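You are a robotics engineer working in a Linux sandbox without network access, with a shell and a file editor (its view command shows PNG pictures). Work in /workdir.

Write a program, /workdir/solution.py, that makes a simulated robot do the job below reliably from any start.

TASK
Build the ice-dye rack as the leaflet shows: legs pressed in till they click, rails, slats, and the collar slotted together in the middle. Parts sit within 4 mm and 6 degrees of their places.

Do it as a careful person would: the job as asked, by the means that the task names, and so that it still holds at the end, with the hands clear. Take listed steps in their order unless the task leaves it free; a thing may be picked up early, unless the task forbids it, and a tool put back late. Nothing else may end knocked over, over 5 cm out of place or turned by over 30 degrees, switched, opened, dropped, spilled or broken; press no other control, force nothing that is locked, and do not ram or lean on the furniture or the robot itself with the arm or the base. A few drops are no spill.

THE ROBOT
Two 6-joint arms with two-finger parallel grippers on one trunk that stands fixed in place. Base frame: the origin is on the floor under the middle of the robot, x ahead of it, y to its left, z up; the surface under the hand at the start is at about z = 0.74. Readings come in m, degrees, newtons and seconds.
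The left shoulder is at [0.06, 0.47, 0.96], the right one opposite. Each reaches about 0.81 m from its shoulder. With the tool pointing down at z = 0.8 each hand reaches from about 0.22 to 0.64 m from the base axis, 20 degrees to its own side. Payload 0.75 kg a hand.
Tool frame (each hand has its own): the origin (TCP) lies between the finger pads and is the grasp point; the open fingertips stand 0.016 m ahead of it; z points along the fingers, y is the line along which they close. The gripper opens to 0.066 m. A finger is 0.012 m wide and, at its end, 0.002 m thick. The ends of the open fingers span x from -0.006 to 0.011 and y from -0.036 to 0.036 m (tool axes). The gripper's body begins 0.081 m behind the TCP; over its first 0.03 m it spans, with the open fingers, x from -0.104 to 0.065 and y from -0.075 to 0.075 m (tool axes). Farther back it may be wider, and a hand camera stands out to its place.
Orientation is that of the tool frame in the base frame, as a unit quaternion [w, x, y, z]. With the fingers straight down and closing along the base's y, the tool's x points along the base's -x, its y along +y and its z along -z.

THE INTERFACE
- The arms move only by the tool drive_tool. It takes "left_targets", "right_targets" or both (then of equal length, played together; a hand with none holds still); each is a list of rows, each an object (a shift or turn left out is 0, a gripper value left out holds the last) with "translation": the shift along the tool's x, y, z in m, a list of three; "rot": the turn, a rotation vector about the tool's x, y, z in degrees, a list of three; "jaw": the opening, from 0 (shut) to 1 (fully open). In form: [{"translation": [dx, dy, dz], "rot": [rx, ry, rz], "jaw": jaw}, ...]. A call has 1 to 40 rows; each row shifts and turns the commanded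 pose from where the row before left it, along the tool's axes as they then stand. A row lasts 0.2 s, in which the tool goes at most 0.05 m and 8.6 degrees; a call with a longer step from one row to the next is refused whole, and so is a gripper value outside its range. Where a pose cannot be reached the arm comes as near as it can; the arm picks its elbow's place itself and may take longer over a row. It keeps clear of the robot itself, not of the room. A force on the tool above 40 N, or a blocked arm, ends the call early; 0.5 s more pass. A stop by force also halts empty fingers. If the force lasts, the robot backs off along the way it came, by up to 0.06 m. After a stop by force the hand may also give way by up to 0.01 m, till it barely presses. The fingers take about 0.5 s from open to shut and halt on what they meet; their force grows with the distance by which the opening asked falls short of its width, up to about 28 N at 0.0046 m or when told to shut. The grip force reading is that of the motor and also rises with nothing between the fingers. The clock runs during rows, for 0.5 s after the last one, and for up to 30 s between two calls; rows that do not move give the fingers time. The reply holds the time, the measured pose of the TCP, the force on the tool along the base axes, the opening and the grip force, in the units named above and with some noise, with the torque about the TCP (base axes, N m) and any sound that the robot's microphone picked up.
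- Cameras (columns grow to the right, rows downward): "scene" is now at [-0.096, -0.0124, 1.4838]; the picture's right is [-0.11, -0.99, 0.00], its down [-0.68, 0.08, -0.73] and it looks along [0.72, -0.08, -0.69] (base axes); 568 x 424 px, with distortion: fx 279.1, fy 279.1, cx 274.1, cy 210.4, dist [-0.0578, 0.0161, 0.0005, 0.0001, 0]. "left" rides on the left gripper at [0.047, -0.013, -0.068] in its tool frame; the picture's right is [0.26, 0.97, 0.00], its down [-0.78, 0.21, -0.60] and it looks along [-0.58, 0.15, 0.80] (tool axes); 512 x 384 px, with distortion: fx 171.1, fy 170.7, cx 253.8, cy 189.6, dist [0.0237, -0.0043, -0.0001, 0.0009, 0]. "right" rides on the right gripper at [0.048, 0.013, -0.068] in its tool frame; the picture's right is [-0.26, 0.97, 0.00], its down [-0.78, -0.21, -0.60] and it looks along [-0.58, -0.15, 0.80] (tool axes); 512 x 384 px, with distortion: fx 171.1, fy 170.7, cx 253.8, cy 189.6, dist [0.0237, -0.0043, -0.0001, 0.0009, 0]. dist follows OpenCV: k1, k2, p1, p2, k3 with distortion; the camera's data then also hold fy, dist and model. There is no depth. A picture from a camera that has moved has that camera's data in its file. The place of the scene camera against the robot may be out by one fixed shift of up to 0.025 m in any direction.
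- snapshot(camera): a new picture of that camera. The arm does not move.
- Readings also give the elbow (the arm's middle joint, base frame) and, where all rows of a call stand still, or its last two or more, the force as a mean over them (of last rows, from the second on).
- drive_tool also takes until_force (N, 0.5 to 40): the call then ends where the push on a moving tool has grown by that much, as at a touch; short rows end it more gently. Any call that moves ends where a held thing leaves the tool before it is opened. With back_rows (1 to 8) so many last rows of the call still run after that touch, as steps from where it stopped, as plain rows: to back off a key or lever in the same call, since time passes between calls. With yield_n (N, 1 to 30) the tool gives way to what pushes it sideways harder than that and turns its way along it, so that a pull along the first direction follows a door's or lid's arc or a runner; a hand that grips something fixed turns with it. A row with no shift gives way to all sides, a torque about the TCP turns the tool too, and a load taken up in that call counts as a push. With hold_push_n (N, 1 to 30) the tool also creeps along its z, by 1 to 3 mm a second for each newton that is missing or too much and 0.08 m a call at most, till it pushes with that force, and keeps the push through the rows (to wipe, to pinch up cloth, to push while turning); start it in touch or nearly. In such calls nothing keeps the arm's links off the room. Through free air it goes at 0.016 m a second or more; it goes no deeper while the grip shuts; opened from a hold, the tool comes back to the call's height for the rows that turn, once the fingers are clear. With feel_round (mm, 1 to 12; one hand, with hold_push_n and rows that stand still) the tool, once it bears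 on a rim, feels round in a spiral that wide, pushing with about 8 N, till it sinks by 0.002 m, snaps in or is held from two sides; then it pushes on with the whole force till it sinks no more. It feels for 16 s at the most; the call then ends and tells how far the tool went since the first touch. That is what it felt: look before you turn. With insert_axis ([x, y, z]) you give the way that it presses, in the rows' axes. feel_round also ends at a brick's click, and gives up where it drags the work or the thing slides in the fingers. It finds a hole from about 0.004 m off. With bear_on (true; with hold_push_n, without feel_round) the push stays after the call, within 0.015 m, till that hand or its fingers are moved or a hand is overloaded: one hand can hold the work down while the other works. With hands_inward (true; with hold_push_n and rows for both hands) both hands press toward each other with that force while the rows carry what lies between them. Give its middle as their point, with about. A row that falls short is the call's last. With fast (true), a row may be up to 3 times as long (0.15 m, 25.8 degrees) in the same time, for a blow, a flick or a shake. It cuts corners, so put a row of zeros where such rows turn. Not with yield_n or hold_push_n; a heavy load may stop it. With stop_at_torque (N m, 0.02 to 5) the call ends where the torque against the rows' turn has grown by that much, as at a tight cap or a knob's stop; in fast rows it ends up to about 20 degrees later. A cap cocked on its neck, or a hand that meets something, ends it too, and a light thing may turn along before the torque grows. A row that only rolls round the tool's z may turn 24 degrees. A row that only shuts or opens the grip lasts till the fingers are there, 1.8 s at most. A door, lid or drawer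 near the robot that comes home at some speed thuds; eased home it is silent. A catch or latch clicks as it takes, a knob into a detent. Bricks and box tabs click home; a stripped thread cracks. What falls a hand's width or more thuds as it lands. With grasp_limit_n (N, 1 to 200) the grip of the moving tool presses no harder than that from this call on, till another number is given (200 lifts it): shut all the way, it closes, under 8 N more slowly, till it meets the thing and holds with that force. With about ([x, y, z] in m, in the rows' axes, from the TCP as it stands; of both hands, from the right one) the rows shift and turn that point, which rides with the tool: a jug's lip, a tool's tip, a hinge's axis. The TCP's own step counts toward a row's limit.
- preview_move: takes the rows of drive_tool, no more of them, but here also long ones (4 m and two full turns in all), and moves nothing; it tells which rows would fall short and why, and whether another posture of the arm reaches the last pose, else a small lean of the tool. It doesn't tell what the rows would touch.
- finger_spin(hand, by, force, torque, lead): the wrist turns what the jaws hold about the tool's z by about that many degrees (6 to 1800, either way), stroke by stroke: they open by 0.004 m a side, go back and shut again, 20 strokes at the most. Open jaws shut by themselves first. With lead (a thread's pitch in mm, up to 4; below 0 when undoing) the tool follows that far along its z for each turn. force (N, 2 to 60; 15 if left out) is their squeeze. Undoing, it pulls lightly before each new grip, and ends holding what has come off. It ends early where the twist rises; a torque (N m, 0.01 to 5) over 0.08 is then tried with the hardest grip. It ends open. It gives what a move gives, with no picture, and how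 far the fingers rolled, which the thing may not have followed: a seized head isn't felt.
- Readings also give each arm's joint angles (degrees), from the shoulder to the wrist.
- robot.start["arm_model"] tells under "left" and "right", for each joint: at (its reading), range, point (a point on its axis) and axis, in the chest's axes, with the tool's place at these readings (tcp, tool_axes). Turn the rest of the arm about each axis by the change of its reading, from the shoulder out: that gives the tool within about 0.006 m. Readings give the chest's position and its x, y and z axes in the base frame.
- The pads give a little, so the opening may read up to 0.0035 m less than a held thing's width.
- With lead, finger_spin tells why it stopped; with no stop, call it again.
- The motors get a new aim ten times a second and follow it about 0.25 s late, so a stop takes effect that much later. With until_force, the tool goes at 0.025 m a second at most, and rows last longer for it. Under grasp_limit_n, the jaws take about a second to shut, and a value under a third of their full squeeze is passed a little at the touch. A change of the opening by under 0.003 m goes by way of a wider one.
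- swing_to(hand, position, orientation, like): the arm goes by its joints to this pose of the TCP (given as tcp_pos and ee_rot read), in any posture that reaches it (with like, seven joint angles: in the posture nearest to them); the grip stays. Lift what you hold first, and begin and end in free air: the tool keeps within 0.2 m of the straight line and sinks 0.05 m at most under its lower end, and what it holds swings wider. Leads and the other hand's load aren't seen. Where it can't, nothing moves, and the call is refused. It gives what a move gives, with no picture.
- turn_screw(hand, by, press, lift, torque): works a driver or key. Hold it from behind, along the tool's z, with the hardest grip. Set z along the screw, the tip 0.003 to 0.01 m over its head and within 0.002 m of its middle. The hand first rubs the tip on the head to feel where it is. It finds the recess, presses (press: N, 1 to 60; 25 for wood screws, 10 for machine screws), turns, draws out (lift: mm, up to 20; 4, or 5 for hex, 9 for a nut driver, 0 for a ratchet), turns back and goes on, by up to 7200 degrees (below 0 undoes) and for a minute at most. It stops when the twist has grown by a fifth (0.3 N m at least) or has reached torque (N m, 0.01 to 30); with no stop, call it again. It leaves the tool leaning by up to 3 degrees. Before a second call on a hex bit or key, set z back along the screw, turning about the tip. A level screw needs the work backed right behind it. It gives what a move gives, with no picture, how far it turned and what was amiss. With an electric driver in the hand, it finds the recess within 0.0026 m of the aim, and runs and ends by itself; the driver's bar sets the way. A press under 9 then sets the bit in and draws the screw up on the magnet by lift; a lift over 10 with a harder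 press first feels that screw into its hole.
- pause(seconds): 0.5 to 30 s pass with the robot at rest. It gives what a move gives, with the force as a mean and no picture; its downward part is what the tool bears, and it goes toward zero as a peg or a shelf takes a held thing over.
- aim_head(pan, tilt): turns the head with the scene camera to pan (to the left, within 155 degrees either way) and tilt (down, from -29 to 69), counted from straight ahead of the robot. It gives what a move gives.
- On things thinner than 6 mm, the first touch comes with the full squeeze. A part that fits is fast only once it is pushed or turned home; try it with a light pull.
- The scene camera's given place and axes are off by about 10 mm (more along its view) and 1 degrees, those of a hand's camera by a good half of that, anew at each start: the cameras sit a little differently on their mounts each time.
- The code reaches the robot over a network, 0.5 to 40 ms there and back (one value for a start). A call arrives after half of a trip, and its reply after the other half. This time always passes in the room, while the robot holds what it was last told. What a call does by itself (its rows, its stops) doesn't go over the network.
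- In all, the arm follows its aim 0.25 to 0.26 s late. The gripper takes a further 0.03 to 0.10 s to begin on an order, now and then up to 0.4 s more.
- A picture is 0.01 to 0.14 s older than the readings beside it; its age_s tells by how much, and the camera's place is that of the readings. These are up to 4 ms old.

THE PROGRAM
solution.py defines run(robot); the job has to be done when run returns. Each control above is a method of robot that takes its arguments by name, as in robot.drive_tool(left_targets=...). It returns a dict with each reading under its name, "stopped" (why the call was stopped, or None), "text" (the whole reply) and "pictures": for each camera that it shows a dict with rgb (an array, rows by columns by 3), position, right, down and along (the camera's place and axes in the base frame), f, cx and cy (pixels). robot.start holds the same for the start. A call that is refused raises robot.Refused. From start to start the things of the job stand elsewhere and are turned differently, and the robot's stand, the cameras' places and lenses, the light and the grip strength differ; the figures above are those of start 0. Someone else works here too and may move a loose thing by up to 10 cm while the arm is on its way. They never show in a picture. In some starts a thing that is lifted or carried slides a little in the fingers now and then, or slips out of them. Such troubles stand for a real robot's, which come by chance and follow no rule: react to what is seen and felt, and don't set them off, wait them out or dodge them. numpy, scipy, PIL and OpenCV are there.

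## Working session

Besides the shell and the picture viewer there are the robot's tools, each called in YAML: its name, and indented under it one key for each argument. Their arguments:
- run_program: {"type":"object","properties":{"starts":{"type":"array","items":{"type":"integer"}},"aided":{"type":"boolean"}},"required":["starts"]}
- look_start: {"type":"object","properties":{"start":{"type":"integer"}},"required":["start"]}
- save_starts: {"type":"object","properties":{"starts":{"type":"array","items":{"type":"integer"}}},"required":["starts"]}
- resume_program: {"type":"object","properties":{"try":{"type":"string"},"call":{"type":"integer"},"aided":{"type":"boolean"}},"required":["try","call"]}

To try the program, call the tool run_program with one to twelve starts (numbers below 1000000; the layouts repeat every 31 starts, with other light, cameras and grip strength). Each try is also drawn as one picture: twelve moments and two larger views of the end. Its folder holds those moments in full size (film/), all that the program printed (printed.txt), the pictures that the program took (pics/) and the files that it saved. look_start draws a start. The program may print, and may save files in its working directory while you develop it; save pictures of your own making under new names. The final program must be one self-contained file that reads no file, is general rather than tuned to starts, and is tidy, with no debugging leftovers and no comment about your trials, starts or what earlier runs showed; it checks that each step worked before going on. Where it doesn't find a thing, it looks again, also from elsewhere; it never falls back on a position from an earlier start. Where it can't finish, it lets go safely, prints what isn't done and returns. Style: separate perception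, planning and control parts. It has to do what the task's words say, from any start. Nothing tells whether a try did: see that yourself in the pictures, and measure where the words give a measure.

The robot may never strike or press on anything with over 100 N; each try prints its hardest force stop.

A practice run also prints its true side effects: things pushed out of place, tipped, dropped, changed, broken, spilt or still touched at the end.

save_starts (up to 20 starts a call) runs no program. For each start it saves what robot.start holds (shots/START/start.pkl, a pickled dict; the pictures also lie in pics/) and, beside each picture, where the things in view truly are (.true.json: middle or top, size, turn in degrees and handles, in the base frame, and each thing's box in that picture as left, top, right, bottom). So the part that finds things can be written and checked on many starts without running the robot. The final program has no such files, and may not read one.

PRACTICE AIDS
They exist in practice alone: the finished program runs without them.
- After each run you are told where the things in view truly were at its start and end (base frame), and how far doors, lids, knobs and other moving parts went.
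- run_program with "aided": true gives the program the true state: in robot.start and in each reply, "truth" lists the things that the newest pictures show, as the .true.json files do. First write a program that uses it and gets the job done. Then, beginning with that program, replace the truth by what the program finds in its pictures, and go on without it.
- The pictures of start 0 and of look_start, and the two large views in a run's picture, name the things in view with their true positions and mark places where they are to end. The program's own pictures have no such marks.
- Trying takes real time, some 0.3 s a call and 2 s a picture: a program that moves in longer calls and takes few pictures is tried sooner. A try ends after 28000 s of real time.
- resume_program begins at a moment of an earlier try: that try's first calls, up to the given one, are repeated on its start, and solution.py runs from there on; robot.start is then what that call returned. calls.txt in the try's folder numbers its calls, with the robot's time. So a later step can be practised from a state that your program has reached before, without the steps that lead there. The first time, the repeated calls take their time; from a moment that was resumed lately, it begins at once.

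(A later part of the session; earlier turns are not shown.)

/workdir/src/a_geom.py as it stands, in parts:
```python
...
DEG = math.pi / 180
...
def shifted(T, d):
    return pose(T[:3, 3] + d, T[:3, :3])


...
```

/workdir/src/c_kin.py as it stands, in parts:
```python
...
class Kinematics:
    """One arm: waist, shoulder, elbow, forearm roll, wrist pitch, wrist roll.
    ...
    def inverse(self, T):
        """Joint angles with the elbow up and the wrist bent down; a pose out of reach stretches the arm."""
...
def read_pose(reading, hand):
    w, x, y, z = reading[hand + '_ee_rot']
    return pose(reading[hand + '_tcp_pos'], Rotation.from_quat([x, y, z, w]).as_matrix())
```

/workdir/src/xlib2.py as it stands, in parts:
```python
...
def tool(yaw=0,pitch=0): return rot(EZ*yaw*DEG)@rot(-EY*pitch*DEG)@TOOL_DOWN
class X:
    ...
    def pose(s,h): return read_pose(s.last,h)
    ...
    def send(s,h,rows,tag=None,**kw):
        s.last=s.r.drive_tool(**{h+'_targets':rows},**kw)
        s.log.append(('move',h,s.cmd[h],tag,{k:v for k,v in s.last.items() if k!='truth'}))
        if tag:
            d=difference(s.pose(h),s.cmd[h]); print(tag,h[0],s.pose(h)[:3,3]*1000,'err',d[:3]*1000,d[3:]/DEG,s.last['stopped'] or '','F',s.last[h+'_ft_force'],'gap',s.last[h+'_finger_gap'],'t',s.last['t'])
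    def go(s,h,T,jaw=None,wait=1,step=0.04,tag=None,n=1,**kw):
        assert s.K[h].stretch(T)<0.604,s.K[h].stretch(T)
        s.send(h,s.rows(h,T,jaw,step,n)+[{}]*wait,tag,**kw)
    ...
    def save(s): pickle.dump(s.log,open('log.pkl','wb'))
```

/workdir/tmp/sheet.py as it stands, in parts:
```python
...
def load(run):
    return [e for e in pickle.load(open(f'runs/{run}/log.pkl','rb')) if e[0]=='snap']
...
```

run_program:
  starts: [19]
  aided: true

```text
start 19: the program ran to its end; ended at 181 s after 157 calls; force stops 0; side effects: none; picture: runs/008_start19/film.png
truly, at the start (base frame, m): drip pan middle [0.528, -0.035, 0.761], turned -90.0 degrees; notched rail middle [0.367, 0.24, 0.76], turned -90.0 degrees; notched rail middle [0.422, 0.24, 0.76], turned -90.0 degrees; rack slat middle [0.574, 0.363, 0.755], turned 5.0 degrees; rack slat middle [0.557, 0.29, 0.761], turned -90.0 degrees; rack slat middle [0.557, 0.245, 0.761], turned -90.0 degrees; rack slat middle [0.557, 0.2, 0.761], turned -90.0 degrees; rack slat middle [0.557, 0.155, 0.761], turned -90.0 degrees; long collar wall middle [0.343, -0.324, 0.769], turned 86.0 degrees; short collar wall middle [0.506, -0.503, 0.76], turned -18.0 degrees; long collar wall middle [0.419, -0.197, 0.769], turned 6.0 degrees; short collar wall middle [0.568, -0.4, 0.769], turned -180.0 degrees; rack leg middle [0.472, -0.312, 0.781], turned 70.0 degrees; rack leg middle [0.707, -0.301, 0.749], turned -90.0 degrees; rack leg middle [0.655, -0.136, 0.781], turned -149.0 degrees; rack leg middle [0.391, -0.278, 0.781], turned -168.0 degrees
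truly, at the end (base frame, m): drip pan middle [0.394, -0.044, 0.761], turned -96.0 degrees; notched rail middle [0.367, 0.24, 0.76], turned -90.0 degrees; notched rail middle [0.422, 0.24, 0.76], turned -90.0 degrees; rack slat middle [0.574, 0.363, 0.755], turned -5.0 degrees; rack slat middle [0.557, 0.29, 0.761], turned -90.0 degrees; rack slat middle [0.557, 0.245, 0.761], turned -90.0 degrees; rack slat middle [0.557, 0.2, 0.761], turned -90.0 degrees; rack slat middle [0.557, 0.155, 0.761], turned -90.0 degrees; long collar wall middle [0.343, -0.324, 0.769], turned 86.0 degrees; short collar wall middle [0.506, -0.503, 0.76], turned -18.0 degrees; long collar wall middle [0.418, -0.199, 0.769], turned 5.0 degrees; short collar wall middle [0.568, -0.4, 0.769], turned -180.0 degrees; rack leg middle [0.472, -0.312, 0.781], turned 70.0 degrees; rack leg middle [0.707, -0.301, 0.749], turned -90.0 degrees; rack leg middle [0.655, -0.136, 0.781], turned -149.0 degrees; rack leg middle [0.391, -0.278, 0.781], turned -168.0 degrees
go r [ 498.5 -120.   904.5] err [-1.5  0.   4.5] [-0.27  0.29 -0.37]  F [-6.3, -5.2, -1.6] gap 0.066 t 1.9
above r [498.  -54.1 856.6] err [0.  0.9 6.6] [ 0.14 -0.4  -0.25]  F [0.8, 1.6, 1.6] gap 0.0 t 172.2
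down r [497.9 -53.  786.2] err [-0.1  2.   4.2] [-0.07 -0.01  0.13]  F [-1.8, -1.3, 1.4] gap 0.0 t 174.3
drag r [315.1 -60.7 772.5] err [ 7.1 -5.7 -9.5] [-1.4   0.14 -0.33]  F [5.1, 4.9, -3.5] gap 0.0 t 178.9
up r [317.1 -58.9 864.9] err [ -0.9  -3.9 -17.1] [-1.78  0.61  0.11]  F [-0.2, -0.3, -3.2] gap 0.0 t 180.8
```

```bash
cd /workdir
python3 - <<'EOF'
import numpy as np
np.set_printoptions(precision=2,suppress=True,linewidth=220)
o=np.load('/workdir/runs/008_start19/out.npy')
a=o[o[:,0]==0]
for r in a[::2]: print('%5.2f'%(r[3]/1.6),'q',r[8:14],' cmd-q',r[2:8]-r[8:14])
b=o[o[:,0]>0]
for r in b: print(int(r[0]),'cmd-q',r[2:8]-r[8:14])
EOF
```

```text
 0.00 q [ 0.13 -0.1  -0.75 -0.08  1.28  0.44]  cmd-q [-0.13  0.1   0.75  0.08 -1.28 -0.44]
 0.12 q [ 0.08 -0.08 -0.38  0.06  0.4   0.27]  cmd-q [-0.02  0.27  0.5   0.03 -0.31 -0.18]
 0.24 q [ 0.07  0.42 -0.44  0.12  0.99  0.37]  cmd-q [ 0.05 -0.04  0.68  0.05 -0.82 -0.2 ]
 0.36 q [0.09 0.3  0.21 0.05 0.37 0.32]  cmd-q [ 0.09  0.28  0.15  0.2  -0.11 -0.07]
 0.48 q [0.13 0.26 0.37 0.04 0.24 0.37]  cmd-q [ 0.11  0.5   0.11  0.29  0.09 -0.03]
 0.60 q [0.14 0.31 0.63 0.45 0.36 0.27]  cmd-q [ 0.16  0.65 -0.03 -0.03  0.06  0.15]
 0.72 q [0.16 0.91 0.55 0.49 1.03 0.18]  cmd-q [ 0.2   0.24  0.17  0.01 -0.52  0.32]
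 0.84 q [0.19 1.06 0.62 0.58 0.76 0.32]  cmd-q [ 0.23  0.28  0.22  0.01 -0.17  0.27]
 0.96 q [0.22 1.08 1.02 0.57 0.34 0.37]  cmd-q [ 0.26  0.46 -0.06  0.11  0.33  0.3 ]
 1.08 q [0.25 1.43 1.01 0.83 0.66 0.35]  cmd-q [ 0.29  0.3   0.07 -0.07  0.1   0.41]
 1.20 q [0.45 1.58 1.19 0.68 0.8  0.6 ]  cmd-q [0.15 0.34 0.01 0.16 0.04 0.24]
 1.32 q [0.46 1.71 1.34 1.03 0.86 0.5 ]  cmd-q [ 0.2   0.4  -0.02 -0.1   0.06  0.42]
 1.44 q [0.42 1.93 1.2  1.15 0.98 0.43]  cmd-q [ 0.3   0.38  0.24 -0.15  0.03  0.58]
 1.44 q [0.49 2.44 0.74 1.07 1.91 0.51]  cmd-q [ 0.23 -0.14  0.7  -0.06 -0.9   0.5 ]
 1.32 q [0.48 2.41 0.81 0.81 1.47 0.7 ]  cmd-q [ 0.18 -0.3   0.51  0.11 -0.55  0.23]
 1.20 q [0.51 2.43 0.78 0.74 1.38 0.74]  cmd-q [ 0.09 -0.51  0.42  0.1  -0.54  0.1 ]
 1.08 q [0.49 2.47 0.38 0.79 1.59 0.69]  cmd-q [ 0.05 -0.75  0.7  -0.04 -0.83  0.06]
 0.96 q [0.48 2.42 0.43 0.55 1.19 0.65]  cmd-q [ 0.   -0.89  0.53  0.12 -0.52  0.02]
 0.84 q [0.44 2.45 0.32 0.64 0.96 0.59]  cmd-q [-0.02 -1.1   0.52 -0.05 -0.37 -0.01]
 0.72 q [0.28 2.45 0.   0.66 1.27 0.41]  cmd-q [ 0.08 -1.3   0.72 -0.15 -0.77  0.1 ]
 0.60 q [0.25 2.36 0.03 0.59 0.56 0.5 ]  cmd-q [ 0.05 -1.4   0.57 -0.17 -0.14 -0.08]
 0.48 q [0.18 2.35 0.04 0.57 0.71 0.22]  cmd-q [ 0.06 -1.58  0.44 -0.24 -0.38  0.12]
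 0.36 q [ 0.18  2.35 -0.02  0.57  0.77  0.21]  cmd-q [ 0.   -1.77  0.38 -0.32 -0.52  0.05]
 0.24 q [ 0.12  2.35 -0.48  0.27  0.74  0.34]  cmd-q [-0.   -1.96  0.72 -0.1  -0.57 -0.18]
 0.12 q [ 0.15  2.32 -0.52  0.16  0.88  0.4 ]  cmd-q [-0.09 -2.13  0.64 -0.08 -0.79 -0.31]
-0.00 q [ 0.04  2.07 -0.44  0.23  0.61 -0.21]  cmd-q [-0.04 -2.07  0.44 -0.23 -0.61  0.21]
-0.12 q [-0.09  1.94 -0.57  0.15  0.25 -0.19]  cmd-q [ 0.03 -2.14  0.45 -0.23 -0.33  0.11]
-0.24 q [-0.12  1.61 -0.45 -0.09  0.06 -0.16]  cmd-q [ 0.   -2.    0.21 -0.08 -0.23 -0.01]
-0.36 q [-0.15  1.35 -0.38 -0.06 -0.17 -0.21]  cmd-q [-0.03 -1.93  0.02 -0.19 -0.09 -0.04]
-0.48 q [-0.13  1.32 -1.15 -0.29  0.24 -0.16]  cmd-q [-0.11 -2.09  0.67 -0.04 -0.58 -0.17]
-0.60 q [-0.14  1.22 -1.08 -0.4   0.07 -0.25]  cmd-q [-0.16 -2.18  0.48 -0.02 -0.49 -0.17]
-0.72 q [-0.12  0.83 -0.94 -0.51 -0.29 -0.1 ]  cmd-q [-0.24 -1.98  0.22  0.01 -0.21 -0.4 ]
-0.84 q [-0.29  0.72 -1.06 -0.48 -0.08 -0.3 ]  cmd-q [-0.13 -2.07  0.22 -0.11 -0.51 -0.29]
-0.96 q [-0.33  0.43 -1.39 -0.66 -0.26 -0.42]  cmd-q [-0.15 -1.96  0.43 -0.01 -0.41 -0.25]
-1.08 q [-0.42  0.07 -1.23 -0.64 -0.6  -0.87]  cmd-q [-0.12 -1.8   0.15 -0.12 -0.16  0.12]
-1.20 q [-0.5  -0.   -1.54 -0.76 -0.69 -0.95]  cmd-q [-0.1  -1.92  0.34 -0.08 -0.15  0.11]
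-1.32 q [-0.54 -0.15 -1.87 -0.69 -0.37 -1.04]  cmd-q [-0.12 -1.96  0.55 -0.24 -0.55  0.11]
-1.44 q [-0.73 -0.57 -1.36 -0.95 -0.98 -1.15]  cmd-q [ 0.01 -1.74 -0.08 -0.05 -0.03  0.15]
-1.44 q [-0.77 -0.55 -1.6  -0.88 -0.66 -1.21]  cmd-q [ 0.05 -1.76  0.16 -0.13 -0.35  0.2 ]
-1.32 q [-0.71 -0.57 -1.74 -0.93 -0.34 -1.16]  cmd-q [ 0.05 -1.55  0.42  0.   -0.58  0.23]
-1.20 q [-0.7  -0.68 -1.58 -0.95 -0.66 -1.14]  cmd-q [ 0.1  -1.24  0.38  0.11 -0.18  0.3 ]
-1.08 q [-0.73 -0.59 -1.67 -0.55 -0.45 -1.27]  cmd-q [ 0.19 -1.13  0.59 -0.21 -0.31  0.51]
-0.96 q [-0.61 -0.67 -1.01 -0.61 -0.62 -1.23]  cmd-q [ 0.13 -0.86  0.05 -0.07 -0.05  0.55]
-0.84 q [-0.56 -0.62 -1.17 -0.62 -0.39 -0.59]  cmd-q [ 0.14 -0.73  0.33  0.03 -0.2   0.  ]
-0.72 q [-0.46 -0.69 -1.01 -0.41 -0.33 -0.54]  cmd-q [ 0.1  -0.46  0.29 -0.09 -0.17  0.04]
-0.60 q [-0.36 -0.6  -1.03 -0.45  0.01 -0.56]  cmd-q [ 0.06 -0.36  0.43  0.03 -0.43  0.14]
-0.48 q [-0.32 -0.66 -0.51 -0.46 -0.17 -0.36]  cmd-q [ 0.08 -0.11  0.03  0.12 -0.16  0.03]
-0.36 q [-0.26 -0.56 -0.42 -0.23  0.03 -0.36]  cmd-q [ 0.08 -0.02  0.06 -0.02 -0.28  0.11]
-0.24 q [-0.2  -0.55 -0.43 -0.24  0.04 -0.3 ]  cmd-q [ 0.08  0.17  0.19  0.07 -0.21  0.13]
-0.12 q [-0.15 -0.52 -0.26 -0.3  -0.01 -0.22]  cmd-q [ 0.09  0.32  0.14  0.22 -0.08  0.14]
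 0.00 q [-0.08 -0.29 -0.35 -0.29  0.11 -0.27]  cmd-q [ 0.08  0.29  0.35  0.29 -0.11  0.27]
 0.12 q [-0.09  0.07 -0.33  0.07  0.34 -0.24]  cmd-q [ 0.15  0.12  0.45  0.01 -0.26  0.33]
 0.24 q [-0.08  0.16 -0.15  0.23  0.11 -0.26]  cmd-q [ 0.2   0.23  0.39 -0.06  0.05  0.43]
 0.36 q [-0.07  0.45  0.08  0.37  0.31 -0.15]  cmd-q [ 0.25  0.13  0.28 -0.12 -0.06  0.41]
 0.48 q [ 0.04  0.44  0.25  0.41  0.26 -0.05]  cmd-q [ 0.2   0.33  0.23 -0.08  0.08  0.38]
 0.60 q [0.11 0.85 0.35 0.48 0.37 0.13]  cmd-q [ 0.19  0.11  0.25 -0.06  0.05  0.29]
 0.72 q [0.21 1.09 0.11 0.45 0.78 0.24]  cmd-q [ 0.15  0.06  0.61  0.06 -0.27  0.26]
21 cmd-q [ 0.1  -2.04 -0.24 -0.17 -0.39  0.1 ]
5 cmd-q [ 0.21 -1.98 -0.07 -0.33 -0.39  0.29]
12 cmd-q [0.25 0.18 0.69 0.01 0.06 0.17]
5 cmd-q [ 0.17  0.1   0.57  0.04 -0.15  0.21]
23 cmd-q [-0.04 -2.49  0.54 -0.2  -0.83  0.12]
5 cmd-q [-0.04 -2.26  0.5  -0.05 -0.57 -0.04]
11 cmd-q [ 0.25  0.05  1.2   0.12 -0.34  0.1 ]
5 cmd-q [ 0.23 -0.01  0.87  0.05 -0.32  0.08]
22 cmd-q [ 0.   -2.12  0.04 -0.01 -0.18  0.06]
5 cmd-q [ 0.05 -2.05  0.39  0.07 -0.25 -0.02]
13 cmd-q [ 0.27  0.26  0.69  0.01 -0.2   0.5 ]
5 cmd-q [ 0.27  0.29  0.45 -0.06 -0.08  0.64]
21 cmd-q [-0.27 -1.74 -0.09 -0.19 -0.96 -0.22]
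12 cmd-q [ 0.26  0.76 -0.27  0.18  0.47  0.46]
23 cmd-q [-0.13 -1.9  -0.57  0.    0.16 -0.08]
11 cmd-q [-0.01  0.46  0.28  0.11  0.25  0.31]
22 cmd-q [-0.03 -2.2   0.07 -0.1  -0.38 -0.09]
13 cmd-q [0.31 0.2  0.41 0.07 0.02 0.45]
21 cmd-q [-0.1  -2.37  0.22 -0.43 -0.51  0.06]
12 cmd-q [0.13 0.42 0.05 0.28 0.14 0.04]
23 cmd-q [-0.15 -2.1  -0.18 -0.07 -0.21 -0.18]
11 cmd-q [ 0.06  0.4   0.69  0.11 -0.12  0.14]
22 cmd-q [-0.17 -2.46  0.32 -0.14 -0.61 -0.19]
13 cmd-q [ 0.29 -0.07  1.27 -0.05 -0.47  0.28]
21 cmd-q [-0.02 -2.34  0.01 -0.32 -0.46 -0.12]
12 cmd-q [ 0.14  0.13  0.84  0.28 -0.19 -0.05]
23 cmd-q [-0.03 -2.16  0.1  -0.1  -0.31  0.05]
11 cmd-q [ 0.26  0.76 -0.18  0.18  0.37  0.07]
22 cmd-q [-0.03 -1.97 -0.33 -0.3  -0.35  0.  ]
13 cmd-q [0.24 0.22 0.52 0.03 0.04 0.17]
21 cmd-q [-0.35 -1.99 -0.34  0.15 -0.37 -0.49]
12 cmd-q [ 0.13  0.39  0.88 -0.11 -0.34 -0.04]
23 cmd-q [ 0.04 -1.83 -0.21 -0.35 -0.22  0.16]
11 cmd-q [ 0.24  0.7   0.35  0.37 -0.03  0.13]
22 cmd-q [ 0.02 -2.08 -0.1  -0.14 -0.31  0.02]
13 cmd-q [ 0.19  0.15  0.92 -0.07 -0.54  0.19]
```

```bash
cd /workdir && cat > tmp/t3.py <<'EOF'
exec(open('/workdir/tmp/off.py').read())
L=pickle.load(open('runs/008_start19/log.pkl','rb')); st=L[0][1]; K=Kinematics(st,'right')
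M=[e for e in L if e[0]=='move']
print(st['arm_model']['right']['at'], K.inverse(read_pose(st,'right'))/DEG)
print(M[1][4]['text'])
for e in M[1:116:2]+M[116:130]:
    r=e[4]; qj=np.array(r['right_joint angles'])[[0,1,3,4,5,6]]; qc=K.inverse(e[2])/DEG; qp=K.inverse(read_pose(r,'right'))/DEG
    print(qc,qj,np.array(r['right_tcp_pos'])*1000,r['right_ee_rot'])
EOF
timeout 100 python3 tmp/t3.py
```

```text
[39.75, 4.11, 0.0, 87.2, 0.03, 89.36, 39.69] [39.83  4.12 87.16 -0.06 89.37 39.83]
t: 2.6
left_tcp_pos: [0.282, 0.0682, 1.0585]
left_ee_rot: [-0.004, 0.0, 1.0, 0.007]
left_ft_force: [-1.8, 1.1, -0.6]
left_mean force: [-0.99, 1.59, -1.13]
left_ft_torque: [-0.05, 0.02, -0.02]
left_finger_gap: 0.066
left_finger_force: 0.1
left_joint angles: [61.1, 21.4, 0.0, 60.9, 0.0, 98.7, 61.0]
left_elbow: [0.14, 0.3261, 1.218]
right_tcp_pos: [0.4987, -0.1199, 0.9046]
right_ee_rot: [0.083, -0.17, 0.982, 0.013]
right_ft_force: [-5.8, -4.6, 0.1]
right_mean force: [-6.09, -4.94, -0.22]
right_ft_torque: [-0.02, 0.06, -0.02]
right_finger_gap: 0.066
right_finger_force: 0.1
right_joint angles: [39.8, 38.9, 0.0, 61.5, -3.6, 70.6, 21.0]
right_elbow: [0.2402, -0.3199, 1.156]
right joints allow a turn about the tool's z of: [150.0, -190.0]
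chest position: [0.0, -0.0001, 0.9599]
chest axes: [[1.0, 0.0, 0.0], [0.0, 1.0, 0.0], [0.0, 0.0, 1.0]]
head pan, tilt: [5.7, 48.5]
[39.71 39.02 62.29 -3.59 69.3  20.7 ] [39.8 38.9 61.5 -3.6 70.6 21. ] [ 498.7 -119.9  904.6] [0.083, -0.17, 0.982, 0.013]
[39.77 39.21 62.41 -3.51 69.39 20.79] [39.8 39.  61.9 -3.6 69.8 21. ] [ 499.7 -119.   902.7] [0.086, -0.171, 0.981, 0.016]
[39.83 39.4  62.53 -3.42 69.47 20.87] [39.8 39.4 62.  -3.5 70.2 21. ] [ 497.9 -120.4  897.8] [0.078, -0.17, 0.982, 0.012]
[39.89 39.59 62.65 -3.34 69.56 20.96] [39.8 39.4 62.4 -3.5 69.7 21. ] [ 497.4 -120.8  895.7] [0.079, -0.171, 0.982, 0.012]
[39.95 39.78 62.77 -3.25 69.64 21.04] [39.8 39.4 62.5 -3.4 69.7 21. ] [ 497.  -120.7  895.2] [0.079, -0.171, 0.982, 0.012]
[40.01 39.98 62.89 -3.17 69.72 21.12] [39.8 39.4 62.7 -3.1 69.9 21. ] [ 494.8 -120.7  893.1] [0.074, -0.171, 0.982, 0.013]
[40.07 40.17 63.01 -3.09 69.81 21.21] [39.9 40.  62.8 -3.1 70.4 21. ] [ 492.6 -122.2  887.4] [0.065, -0.172, 0.983, 0.008]
[40.13 40.36 63.13 -3.   69.89 21.29] [39.9 40.2 62.8 -3.1 70.2 21. ] [ 492.5 -121.4  885.7] [0.065, -0.171, 0.983, 0.009]
[40.19 40.55 63.25 -2.92 69.98 21.38] [39.9 40.2 63.2 -3.  69.8 21. ] [ 492.  -121.5  883.5] [0.065, -0.171, 0.983, 0.009]
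[40.25 40.74 63.37 -2.83 70.06 21.46] [39.9 40.5 63.2 -2.7 70.  21. ] [ 490.1 -121.6  880. ] [0.059, -0.171, 0.984, 0.008]
[40.31 40.94 63.49 -2.75 70.14 21.54] [40.1 40.7 63.4 -2.9 70.2 21.2] [ 488.  -121.5  877.5] [0.056, -0.171, 0.984, 0.005]
[40.37 41.13 63.61 -2.67 70.23 21.63] [40.1 40.8 63.5 -2.5 70.3 21.2] [ 486.4 -121.3  875.4] [0.052, -0.171, 0.984, 0.006]
[40.43 41.32 63.73 -2.58 70.31 21.71] [40.1 40.9 63.5 -2.5 70.3 21.2] [ 486.3 -121.3  874. ] [0.05, -0.171, 0.984, 0.006]
[40.43 41.32 63.73 -2.58 70.31 21.71] [40.2 41.5 63.  -2.5 71.2 21.2] [ 484.7 -122.2  871.3] [0.043, -0.171, 0.984, 0.001]
[40.37 41.13 63.61 -2.67 70.23 21.63] [40.2 41.5 63.  -2.8 70.9 21.3] [ 486.2 -122.1  871.3] [0.047, -0.17, 0.984, 0.001]
[40.31 40.94 63.49 -2.75 70.14 21.54] [40.2 41.5 63.  -2.8 70.8 21.3] [ 486.5 -121.8  871.3] [0.048, -0.17, 0.984, 0.001]
[40.25 40.74 63.37 -2.83 70.06 21.46] [40.2 41.5 62.6 -2.8 70.9 21.3] [ 487.4 -121.1  873. ] [0.049, -0.17, 0.984, 0.002]
[40.19 40.55 63.25 -2.92 69.98 21.38] [40.2 41.5 62.6 -3.  70.6 21.2] [ 488.9 -121.   873.4] [0.053, -0.171, 0.984, 0.002]
[40.13 40.36 63.13 -3.   69.89 21.29] [40.1 41.5 62.6 -2.9 70.3 21.3] [ 489.9 -120.2  873.8] [0.055, -0.171, 0.984, 0.004]
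[40.07 40.17 63.01 -3.09 69.81 21.21] [40.  41.5 62.3 -2.9 70.6 21.1] [ 491.2 -121.1  875.4] [0.055, -0.171, 0.984, 0.004]
[40.01 39.98 62.89 -3.17 69.72 21.12] [39.9 41.5 62.2 -2.9 70.  21. ] [ 493.4 -119.9  876.4] [0.061, -0.17, 0.983, 0.007]
[39.95 39.78 62.77 -3.25 69.64 21.04] [39.9 41.4 62.2 -3.1 70.1 21. ] [ 493.4 -120.8  876.4] [0.06, -0.172, 0.983, 0.006]
[39.89 39.59 62.65 -3.34 69.56 20.96] [39.9 41.4 62.2 -3.1 70.1 21. ] [ 493.5 -120.8  876.7] [0.06, -0.172, 0.983, 0.006]
[39.83 39.4  62.53 -3.42 69.47 20.87] [39.8 41.4 61.8 -3.3 70.  21. ] [ 496.2 -120.5  879.3] [0.065, -0.171, 0.983, 0.006]
[39.77 39.21 62.41 -3.51 69.39 20.79] [39.8 41.3 61.8 -3.4 70.1 21. ] [ 496.1 -120.7  879.8] [0.065, -0.171, 0.983, 0.005]
[39.71 39.02 62.29 -3.59 69.3  20.7 ] [39.7 41.2 61.7 -3.3 70.  20.5] [ 497.3 -120.8  881.9] [0.068, -0.175, 0.982, 0.007]
[39.65 38.82 62.17 -3.67 69.22 20.62] [39.6 41.  61.7 -3.3 69.5 20.4] [ 499.8 -120.7  884. ] [0.073, -0.174, 0.982, 0.009]
[39.59 38.63 62.05 -3.76 69.14 20.54] [39.6 40.7 61.8 -3.7 69.4 20.4] [ 500.9 -121.2  886.7] [0.077, -0.174, 0.982, 0.009]
[39.53 38.44 61.93 -3.84 69.05 20.45] [39.6 40.4 61.8 -3.7 69.2 20.4] [ 501.6 -120.8  889. ] [0.08, -0.174, 0.981, 0.011]
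[39.47 38.25 61.81 -3.93 68.97 20.37] [39.6 40.4 61.1 -3.8 69.7 20.4] [ 503.6 -119.9  893.5] [0.084, -0.174, 0.981, 0.011]
[39.41 38.06 61.69 -4.01 68.88 20.28] [39.6 40.3 61.1 -4.  69.6 20.4] [ 504.2 -120.   894.2] [0.086, -0.175, 0.981, 0.011]
[39.35 37.86 61.57 -4.09 68.8  20.2 ] [39.5 39.9 61.1 -4.  69.2 20.4] [ 505.1 -119.4  897.5] [0.091, -0.174, 0.98, 0.013]
[39.29 37.67 61.45 -4.18 68.72 20.12] [39.4 39.8 61.1 -4.  69.4 20.3] [ 506.  -120.7  899.1] [0.091, -0.174, 0.98, 0.013]
[39.23 37.48 61.33 -4.26 68.63 20.03] [39.4 39.6 60.7 -4.3 69.2 20.2] [ 508.5 -120.   904.1] [0.098, -0.175, 0.98, 0.015]
[39.17 37.29 61.21 -4.35 68.55 19.95] [39.3 39.2 60.9 -4.2 68.8 19.7] [ 509.6 -120.1  906.9] [0.102, -0.178, 0.979, 0.017]
[39.11 37.1  61.09 -4.43 68.46 19.86] [39.2 39.1 60.6 -4.2 68.8 19.6] [ 511.6 -119.9  909.5] [0.106, -0.178, 0.978, 0.018]
[39.05 36.9  60.97 -4.51 68.38 19.78] [39.1 38.8 60.6 -4.2 68.8 19.6] [ 512.1 -119.8  912.7] [0.107, -0.178, 0.978, 0.019]
[38.99 36.71 60.85 -4.6  68.3  19.7 ] [38.9 38.6 60.6 -4.5 68.6 19.4] [ 514.  -121.8  914.4] [0.112, -0.178, 0.977, 0.019]
[38.99 36.71 60.85 -4.6  68.3  19.7 ] [38.9 38.6 60.6 -4.5 68.8 19.4] [ 514.  -122.   915.3] [0.111, -0.178, 0.978, 0.019]
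[39.05 36.9  60.97 -4.51 68.38 19.78] [39.  38.5 60.4 -4.5 69.  19.4] [ 513.4 -122.   916.1] [0.11, -0.178, 0.978, 0.018]
[39.11 37.1  61.09 -4.43 68.46 19.86] [39.  38.5 60.4 -4.5 68.9 19.4] [ 513.7 -121.6  916.5] [0.112, -0.178, 0.977, 0.019]
[39.17 37.29 61.21 -4.35 68.55 19.95] [39.  38.5 60.5 -4.1 68.9 19.4] [ 512.8 -121.1  916. ] [0.109, -0.178, 0.978, 0.021]
[39.23 37.48 61.33 -4.26 68.63 20.03] [39.1 38.4 61.1 -4.1 68.9 19.4] [ 510.5 -121.7  913. ] [0.106, -0.179, 0.978, 0.019]
[39.29 37.67 61.45 -4.18 68.72 20.12] [39.1 38.4 61.1 -4.2 69.  20. ] [ 510.1 -121.4  913.2] [0.105, -0.174, 0.979, 0.019]
[39.35 37.86 61.57 -4.09 68.8  20.2 ] [39.3 38.4 61.1 -4.  69.1 20.1] [ 508.4 -120.6  912.9] [0.103, -0.174, 0.979, 0.02]
[39.41 38.06 61.69 -4.01 68.88 20.28] [39.3 38.4 61.3 -4.1 69.2 20.2] [ 507.  -120.7  911.9] [0.1, -0.175, 0.979, 0.018]
[39.47 38.25 61.81 -3.93 68.97 20.37] [39.4 38.4 61.6 -4.1 69.3 20.3] [ 505.6 -121.4  909.6] [0.098, -0.174, 0.98, 0.017]
[39.53 38.44 61.93 -3.84 69.05 20.45] [39.5 38.4 61.9 -3.9 69.3 20.4] [ 503.8 -121.1  907.9] [0.094, -0.174, 0.98, 0.017]
[39.59 38.63 62.05 -3.76 69.14 20.54] [39.5 38.5 61.9 -3.9 69.3 20.4] [ 503.5 -120.7  907.9] [0.094, -0.174, 0.98, 0.017]
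[39.65 38.82 62.17 -3.67 69.22 20.62] [39.5 38.6 61.9 -3.9 69.4 20.4] [ 502.8 -120.8  906.6] [0.093, -0.174, 0.98, 0.016]
[39.71 39.02 62.29 -3.59 69.3  20.7 ] [39.6 38.8 61.9 -3.8 69.4 20.4] [ 502.2 -120.4  904.8] [0.091, -0.175, 0.98, 0.015]
[39.77 39.21 62.41 -3.51 69.39 20.79] [39.6 39.2 61.8 -3.5 69.7 20.4] [ 500.6 -120.4  901. ] [0.085, -0.174, 0.981, 0.015]
[39.83 39.4  62.53 -3.42 69.47 20.87] [39.6 39.2 62.1 -3.4 69.4 20.4] [ 500.1 -120.   899.2] [0.084, -0.174, 0.981, 0.016]
[39.89 39.59 62.65 -3.34 69.56 20.96] [39.6 39.5 62.2 -3.2 69.7 20.5] [ 498.2 -120.9  894.9] [0.078, -0.173, 0.982, 0.014]
[39.95 39.78 62.77 -3.25 69.64 21.04] [39.7 39.6 62.4 -3.2 69.6 20.6] [ 497.  -120.3  894.1] [0.077, -0.173, 0.982, 0.014]
[40.01 39.98 62.89 -3.17 69.72 21.12] [39.8 40.  62.4 -3.1 69.8 20.7] [ 495.4 -120.4  889.5] [0.072, -0.172, 0.982, 0.012]
[40.07 40.17 63.01 -3.09 69.81 21.21] [39.9 40.1 62.4 -3.1 70.1 20.8] [ 494.4 -120.2  888.2] [0.069, -0.172, 0.983, 0.01]
[39.78 38.65 61.83 -3.93 69.52 20.99] [39.6 40.8 61.9 -3.6 70.1 20.8] [ 498.2 -122.7  884.6] [0.071, -0.172, 0.983, 0.005]
[39.78 38.65 61.83 -3.93 69.52 20.99] [39.6 40.7 61.8 -3.7 70.  20.8] [ 499.2 -122.6  886.1] [0.072, -0.172, 0.982, 0.007]
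[39.76 39.38 62.34 -3.28 69.52 20.36] [39.5 39.2 61.6 -3.3 69.6 20.1] [ 502.2 -119.4  901.7] [0.087, -0.175, 0.981, 0.018]
[39.76 39.38 62.34 -3.28 69.52 20.36] [39.6 39.4 61.6 -3.3 69.8 20.1] [ 500.8 -119.8  900.1] [0.084, -0.176, 0.981, 0.016]
[39.89 38.27 62.52 -3.82 69.56 20.73] [39.9 40.7 62.  -3.6 70.3 20.6] [ 495.4 -121.3  884.2] [0.067, -0.176, 0.982, 0.004]
[39.89 38.27 62.52 -3.82 69.56 20.73] [39.9 40.7 61.8 -3.7 70.3 20.6] [ 496.5 -121.   886.3] [0.071, -0.175, 0.982, 0.005]
[39.61 38.89 61.82 -3.85 69.42 20.81] [39.4 38.9 60.6 -4.  69.7 20.6] [ 507.5 -119.9  911.2] [0.098, -0.17, 0.98, 0.018]
[39.61 38.89 61.82 -3.85 69.42 20.81] [39.4 38.9 60.9 -4.  69.8 20.7] [ 506.2 -120.5  908.7] [0.095, -0.17, 0.981, 0.017]
[39.77 38.83 62.79 -3.25 69.43 20.81] [39.7 41.  62.7 -3.2 69.7 20.7] [ 494.7 -122.3  878.3] [0.064, -0.173, 0.983, 0.006]
[39.77 38.83 62.79 -3.25 69.43 20.81] [39.7 40.9 62.3 -3.2 69.8 20.7] [ 496.3 -121.9  881. ] [0.067, -0.172, 0.983, 0.007]
[39.81 38.84 61.93 -3.43 69.32 20.57] [39.5 38.5 61.4 -3.4 69.4 20. ] [ 504.1 -118.3  910.2] [0.095, -0.176, 0.98, 0.021]
[39.81 38.84 61.93 -3.43 69.32 20.57] [39.5 38.6 61.5 -3.4 69.4 20. ] [ 503.5 -118.5  909.2] [0.094, -0.177, 0.979, 0.021]
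[39.7  39.64 62.73 -3.69 69.35 20.58] [39.9 41.5 62.6 -3.4 70.5 20.7] [ 491.4 -123.6  873.6] [0.056, -0.175, 0.983, -0.001]
[39.76 38.76 62.18 -3.32 69.11 20.79] [39.5 38.1 62.3 -3.4 68.8 20.2] [ 503.  -119.7  909.5] [0.097, -0.174, 0.98, 0.022]
[39.5  39.55 62.58 -3.77 69.57 20.4 ] [39.6 41.6 62.9 -3.8 69.6 20.4] [ 495.1 -125.8  871.5] [0.061, -0.176, 0.983, -0.001]
```

```bash
cd /workdir && cat > tmp/e2.py <<'EOF'
def run(robot):
    x=X(robot); h='right'; K=x.K[h]; out=[]
    def rec(k,r=None):
        r=r or x.last
        out.append(np.r_[k,r['t'],np.array(r[h+'_tcp_pos'])*1000,np.array(r[h+'_joint angles'])[[0,1,3,4,5,6]],x.cmd[h][:3,3]*1000,K.inverse(x.cmd[h])/DEG])
    x.go(h,pose((0.45,-0.12,0.95),tool(20,10)))
    x.go(h,pose((0.45,-0.12,0.9),tool(20,10)),wait=0); rec(0)
    for i in range(8): x.last=robot.pause(seconds=0.5); rec(1)
    for i in range(3):
        p=robot.snapshot(camera=h)['pictures'][h]; out.append(np.r_[9,0,np.array(p['position'])*1000,np.zeros(15)]); time.sleep(0.5)
    for i in range(10): x.send(h,[{}]); rec(2)
    for i in range(6): x.send(h,[{}]*8); rec(3)
    for i in range(4): x.last=robot.pause(seconds=3); rec(4)
    for i in range(8): x.send('left',[{}]); rec(5)
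    for i in range(24): x.go(h,shifted(x.cmd[h],(0,0,-0.001)),wait=0); rec(6)
    for i in range(12): x.go(h,shifted(x.cmd[h],(0,0,-0.002)),wait=0,until_force=20); rec(7)
    np.save('out.npy',np.array(out)); x.save()
EOF
cat src/a_geom.py src/c_kin.py src/xlib2.py tmp/e2.py > solution.py
```

```text
(no output)
```

run_program:
  starts: [19]
  aided: true

```text
start 19: the program ran to its end; ended at 79 s after 77 calls; force stops 0; side effects: none; picture: runs/009_start19/film.png
truly, at the start (base frame, m): drip pan middle [0.528, -0.035, 0.761], turned -90.0 degrees; notched rail middle [0.367, 0.24, 0.76], turned -90.0 degrees; notched rail middle [0.422, 0.24, 0.76], turned -90.0 degrees; rack slat middle [0.574, 0.363, 0.755], turned 5.0 degrees; rack slat middle [0.557, 0.29, 0.761], turned -90.0 degrees; rack slat middle [0.557, 0.245, 0.761], turned -90.0 degrees; rack slat middle [0.557, 0.2, 0.761], turned -90.0 degrees; rack slat middle [0.557, 0.155, 0.761], turned -90.0 degrees; long collar wall middle [0.343, -0.324, 0.769], turned 86.0 degrees; short collar wall middle [0.506, -0.503, 0.76], turned -18.0 degrees; long collar wall middle [0.419, -0.197, 0.769], turned 6.0 degrees; short collar wall middle [0.568, -0.4, 0.769], turned -180.0 degrees; rack leg middle [0.472, -0.312, 0.781], turned 70.0 degrees; rack leg middle [0.707, -0.301, 0.749], turned -90.0 degrees; rack leg middle [0.655, -0.136, 0.781], turned -149.0 degrees; rack leg middle [0.391, -0.278, 0.781], turned -168.0 degrees
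truly, at the end (base frame, m): drip pan middle [0.528, -0.035, 0.761], turned -90.0 degrees; notched rail middle [0.367, 0.24, 0.76], turned -90.0 degrees; notched rail middle [0.422, 0.24, 0.76], turned -90.0 degrees; rack slat middle [0.574, 0.363, 0.755], turned 5.0 degrees; rack slat middle [0.557, 0.29, 0.761], turned -90.0 degrees; rack slat middle [0.557, 0.245, 0.761], turned -90.0 degrees; rack slat middle [0.557, 0.2, 0.761], turned -90.0 degrees; rack slat middle [0.557, 0.155, 0.761], turned -90.0 degrees; long collar wall middle [0.343, -0.324, 0.769], turned 86.0 degrees; short collar wall middle [0.506, -0.503, 0.76], turned -18.0 degrees; long collar wall middle [0.419, -0.197, 0.769], turned 6.0 degrees; short collar wall middle [0.568, -0.4, 0.769], turned -180.0 degrees; rack leg middle [0.472, -0.312, 0.781], turned 70.0 degrees; rack leg middle [0.707, -0.301, 0.749], turned -90.0 degrees; rack leg middle [0.655, -0.136, 0.781], turned -149.0 degrees; rack leg middle [0.391, -0.278, 0.781], turned -168.0 degrees
```

```bash
cd /workdir && python3 - <<'EOF'
import numpy as np,glob
np.set_printoptions(precision=1,suppress=True,linewidth=220)
o=np.load(sorted(glob.glob('/workdir/runs/*/out.npy'))[-1])
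for r in o: print(int(r[0]),r[1],r[2:5]-r[11:14],r[5:11]-r[14:20])
EOF
```

```text
0 2.7 [2.8 1.5 6.3] [-0.1 -0.1 -0.9  0.   0.4  0. ]
1 3.7 [1.9 0.6 3.8] [-0.1 -0.1 -0.5  0.   0.2  0. ]
1 4.7 [1.7 0.6 3.5] [-0.1 -0.1 -0.5  0.   0.1  0. ]
1 5.7 [1.7 0.8 3.5] [-0.  -0.1 -0.5  0.   0.1  0. ]
1 6.8 [1.6 0.8 3.2] [-0.  -0.1 -0.4  0.   0.1  0. ]
1 7.8 [1.3 0.6 2.6] [-0.  -0.  -0.4  0.   0.1  0. ]
1 8.8 [1.2 0.6 2.4] [-0.  -0.  -0.4  0.   0.1  0. ]
1 9.8 [1.1 0.6 2.1] [-0.  -0.  -0.4 -0.1  0.1  0. ]
1 10.9 [1.3 0.4 2. ] [-0.  -0.  -0.4 -0.1  0.1  0. ]
9 0.0 [ 391.5 -127.3  960.1] [0. 0. 0. 0. 0. 0.]
9 0.0 [ 391.4 -127.3  960. ] [0. 0. 0. 0. 0. 0.]
9 0.0 [ 391.4 -127.3  959.9] [0. 0. 0. 0. 0. 0.]
2 13.2 [1.1 0.4 1.6] [-0.  -0.  -0.3 -0.1  0.1  0.1]
2 13.9 [1.1 0.4 1.5] [-0.  -0.  -0.3 -0.1  0.1  0.1]
2 14.7 [1.1 0.6 1.4] [-0.  -0.  -0.3 -0.1  0.1  0.1]
2 15.4 [1.  0.6 1.3] [-0.  -0.  -0.3 -0.1  0.1  0.1]
2 16.1 [1.  0.6 1.2] [-0.   0.1 -0.3 -0.1  0.1  0.1]
2 16.8 [1.  0.6 1.1] [-0.   0.1 -0.3 -0.1  0.1  0.1]
2 17.6 [1.  0.6 1. ] [-0.   0.1 -0.3 -0.1  0.1  0.1]
2 18.3 [0.9 0.5 0.9] [-0.   0.1 -0.3 -0.1  0.1  0.1]
2 19.0 [0.9 0.5 0.7] [-0.   0.1 -0.3 -0.1  0.   0.1]
2 19.8 [0.9 0.5 0.6] [-0.   0.1 -0.3 -0.1  0.   0.1]
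3 21.9 [0.8 0.5 0.4] [-0.   0.1 -0.3 -0.1  0.   0.1]
3 24.0 [0.8 0.5 0.1] [-0.   0.1 -0.2 -0.1  0.   0.1]
3 26.1 [ 0.7  0.5 -0.1] [-0.   0.2 -0.2 -0.1  0.   0.1]
3 28.2 [ 0.7  0.5 -0.3] [-0.   0.2 -0.2 -0.1  0.   0.1]
3 30.4 [ 0.7  0.5 -0.4] [-0.   0.2 -0.2 -0.1  0.   0.1]
3 32.5 [ 0.7  0.5 -0.6] [-0.   0.2 -0.2 -0.1  0.   0.1]
4 36.0 [ 0.6  0.5 -0.9] [-0.   0.2 -0.2 -0.1  0.   0.1]
4 39.6 [ 0.6  0.5 -1.1] [-0.   0.3 -0.2 -0.1  0.   0.1]
4 43.1 [ 0.5  0.3 -1.5] [-0.   0.3 -0.2 -0.1  0.   0.1]
4 46.6 [ 0.5  0.3 -1.6] [-0.   0.3 -0.2 -0.1  0.   0.1]
5 47.4 [ 0.6  0.3 -1.6] [-0.   0.3 -0.3 -0.1  0.   0.1]
5 48.1 [ 0.6  0.4 -1.6] [-0.   0.3 -0.3 -0.1  0.   0.1]
5 48.8 [ 0.7  0.4 -1.6] [-0.   0.3 -0.3 -0.1  0.   0.1]
5 49.5 [ 0.7  0.4 -1.6] [-0.   0.3 -0.3 -0.1  0.   0.1]
5 50.2 [ 0.7  0.4 -1.6] [-0.   0.3 -0.3 -0.1  0.   0.1]
5 51.0 [ 0.8  0.4 -1.6] [-0.   0.3 -0.3 -0.1  0.   0.1]
5 51.7 [ 0.8  0.4 -1.6] [-0.   0.3 -0.3 -0.1  0.   0.1]
5 52.4 [ 0.8  0.4 -1.6] [-0.   0.4 -0.3 -0.1  0.   0.1]
6 53.1 [ 0.8  0.4 -0.7] [-0.   0.3 -0.4 -0.1  0.2  0.1]
6 53.9 [0.9 0.5 0.2] [-0.   0.3 -0.5 -0.1  0.2  0.1]
6 54.6 [1.  0.7 0.8] [-0.   0.2 -0.5 -0.1  0.3  0.1]
6 55.3 [0.3 0.1 0.8] [-0.   0.1 -0.4 -0.   0.2  0.1]
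6 56.1 [0.5 0.3 1.4] [-0.   0.1 -0.3 -0.   0.2  0. ]
6 56.8 [1.3 0.6 2.5] [-0.   0.  -0.4 -0.   0.2  0. ]
6 57.6 [1.5 0.7 3.3] [-0.  -0.1 -0.4 -0.   0.2  0. ]
6 58.3 [1.4 0.7 4.2] [-0.  -0.1 -0.6 -0.   0.4 -0. ]
6 59.1 [1.5 0.6 5.1] [-0.  -0.2 -0.6 -0.   0.6 -0. ]
6 59.8 [1.6 0.8 5.8] [-0.  -0.3 -0.7 -0.   0.6 -0. ]
6 60.5 [1.8 1.  6.6] [-0.  -0.3 -0.8 -0.   0.6 -0. ]
6 61.2 [1.1 0.8 6.5] [-0.  -0.4 -0.7  0.   0.7 -0.1]
6 62.0 [1.3 1.  6.3] [-0.  -0.4 -0.6  0.   0.5 -0.1]
6 62.7 [1.2 0.7 6.4] [-0.  -0.4 -0.5  0.   0.5 -0.1]
6 63.4 [1.  0.5 6.3] [-0.  -0.4 -0.6  0.   0.6 -0.1]
6 64.1 [1.3 0.7 6. ] [-0.  -0.3 -0.6  0.   0.7 -0.1]
6 64.9 [1.  0.3 5.4] [-0.  -0.3 -0.5  0.   0.5 -0.1]
6 65.6 [ 0.  -0.3  4.5] [-0.  -0.4 -0.3  0.   0.5 -0.1]
6 66.3 [0.4 0.1 5.3] [-0.  -0.5 -0.2  0.   0.4 -0.2]
6 67.0 [0.7 0.1 5.5] [-0.  -0.4 -0.3  0.1  0.5 -0.2]
6 67.8 [1.  0.4 5.7] [-0.  -0.4 -0.4  0.1  0.4 -0.2]
6 68.5 [1.1 0.6 5.3] [-0.  -0.4 -0.5  0.1  0.5 -0.2]
6 69.2 [1.4 0.7 5.5] [-0.  -0.4 -0.4  0.1  0.4 -0.2]
6 70.0 [1.  0.7 5.5] [-0.  -0.4 -0.4  0.1  0.4 -0.2]
7 70.7 [1.3 0.8 6. ] [-0.  -0.4 -0.5  0.1  0.5 -0.2]
7 71.4 [1.5 0.8 4.3] [-0.  -0.1 -0.6  0.1  0.5 -0.3]
7 72.1 [1.9 1.5 4.8] [-0.  -0.2 -0.7  0.1  0.5 -0.3]
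7 72.9 [1.5 1.2 5.4] [-0.  -0.2 -0.5  0.1  0.4 -0.3]
7 73.6 [1.8 1.3 5. ] [-0.  -0.2 -0.7  0.2  0.3 -0.3]
7 74.3 [1.3 1.1 4.9] [-0.  -0.3 -0.4  0.2  0.3 -0.1]
7 75.0 [1.3 1.3 5.2] [-0.  -0.3 -0.4  0.2  0.3 -0.1]
7 75.8 [0.8 0.7 4.1] [-0.  -0.2 -0.6  0.2  0.6 -0.1]
7 76.5 [1.3 1.4 4.2] [-0.  -0.1 -0.7  0.2  0.7 -0.2]
7 77.2 [1.9 1.8 5.6] [-0.  -0.2 -0.8  0.2  0.7 -0.2]
7 78.0 [1.8 1.8 6.2] [-0.  -0.2 -0.7  0.1  0.6 -0.2]
7 78.7 [1.9 1.8 5.9] [-0.  -0.2 -0.8  0.2  0.6 -0.3]
```

```bash
cd /workdir
ls runs/007_start9/pics runs/008_start19/pics; python3 - <<'EOF'
import cv2,glob,numpy as np
f=sorted(glob.glob('/workdir/runs/007_start9/pics/*scene.png'))
ims=[cv2.imread(p) for p in f[-4:]]
cv2.imwrite('/workdir/tmp/a.png',np.vstack([np.hstack(ims[:2]),np.hstack(ims[2:])]))
ims=[]
for s in (0,11,13,26,28,2,5,8,19,20,25,30):
    im=cv2.imread(glob.glob(f'/workdir/shots/{s}/pics/*scene.png')[0])
    import pickle
    d=pickle.load(open(f'/workdir/shots/{s}/start.pkl','rb')); p=d['pictures']['scene']
    import json
    tr=json.load(open(glob.glob(f'/workdir/shots/{s}/pics/*scene.true.json')[0]))
    tr=tr if isinstance(tr,list) else tr['things']
    for t in tr:
        if t.get('tilt',0)>45:
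            print(s,t)
EOF
```

```text
runs/007_start9/pics:
000_left.json
000_left.png
000_right.json
000_right.png
000_scene.json
000_scene.png
002_scene.json
002_scene.png
004_scene.json
004_scene.png
006_scene.json
006_scene.png
009_scene.json
009_scene.png

runs/008_start19/pics:
000_left.json
000_left.png
000_right.json
000_right.png
000_scene.json
000_scene.png
181_right.json
181_right.png
183_right.json
183_right.png
0 {'name': 'short collar wall', 'centre': [0.708, -0.293, 0.749], 'size': [0.136, 0.01, 0.04], 'yaw': -76.0, 'tilt': 103, 'foot_top_z': [0.74, 0.759], 'box': [311, 188, 337, 200]}
11 {'name': 'short collar wall', 'centre': [0.657, -0.34, 0.745], 'size': [0.136, 0.01, 0.04], 'yaw': -97.0, 'tilt': 90, 'foot_top_z': [0.74, 0.75], 'box': [381, 112, 424, 129]}
13 {'name': 'short collar wall', 'centre': [0.436, -0.529, 0.745], 'size': [0.136, 0.01, 0.04], 'yaw': 169.0, 'tilt': 90, 'foot_top_z': [0.74, 0.75], 'box': [375, 204, 397, 236]}
26 {'name': 'short collar wall', 'centre': [0.658, -0.369, 0.745], 'size': [0.136, 0.01, 0.04], 'yaw': -91.0, 'tilt': 90, 'foot_top_z': [0.74, 0.75], 'box': [319, 205, 351, 214]}
28 {'name': 'short collar wall', 'centre': [0.664, -0.284, 0.745], 'size': [0.136, 0.01, 0.04], 'yaw': -83.0, 'tilt': 90, 'foot_top_z': [0.74, 0.75], 'box': [342, 142, 384, 155]}
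2 {'name': 'rack leg', 'centre': [0.709, -0.244, 0.749], 'size': [0.018, 0.018, 0.065], 'yaw': 87.0, 'tilt': 90, 'foot_top_z': [0.736, 0.761]}
5 {'name': 'rack leg', 'centre': [0.658, -0.344, 0.749], 'size': [0.018, 0.018, 0.065], 'yaw': 91.0, 'tilt': 90, 'foot_top_z': [0.738, 0.759], 'box': [381, 181, 387, 196]}
8 {'name': 'rack leg', 'centre': [0.5, -0.481, 0.749], 'size': [0.018, 0.018, 0.065], 'yaw': -1.0, 'tilt': 90, 'foot_top_z': [0.736, 0.761], 'box': [363, 156, 381, 161]}
19 {'name': 'rack slat', 'centre': [0.574, 0.363, 0.755], 'size': [0.012, 0.18, 0.012], 'yaw': 5.0, 'tilt': 90, 'foot_top_z': [0.749, 0.761], 'box': [200, 178, 216, 210]}
19 {'name': 'rack leg', 'centre': [0.707, -0.301, 0.749], 'size': [0.018, 0.018, 0.065], 'yaw': -90.0, 'tilt': 90, 'foot_top_z': [0.738, 0.759], 'box': [363, 178, 369, 190]}
20 {'name': 'rack leg', 'centre': [0.663, -0.36, 0.749], 'size': [0.018, 0.018, 0.065], 'yaw': -92.0, 'tilt': 90, 'foot_top_z': [0.736, 0.761], 'box': [321, 164, 329, 176]}
25 {'name': 'rack leg', 'centre': [0.494, -0.529, 0.749], 'size': [0.018, 0.018, 0.065], 'yaw': -177.0, 'tilt': 90, 'foot_top_z': [0.737, 0.761], 'box': [325, 190, 339, 198]}
30 {'name': 'rack leg', 'centre': [0.657, -0.323, 0.749], 'size': [0.018, 0.018, 0.065], 'yaw': -87.0, 'tilt': 90, 'foot_top_z': [0.736, 0.761], 'box': [346, 119, 354, 133]}
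```

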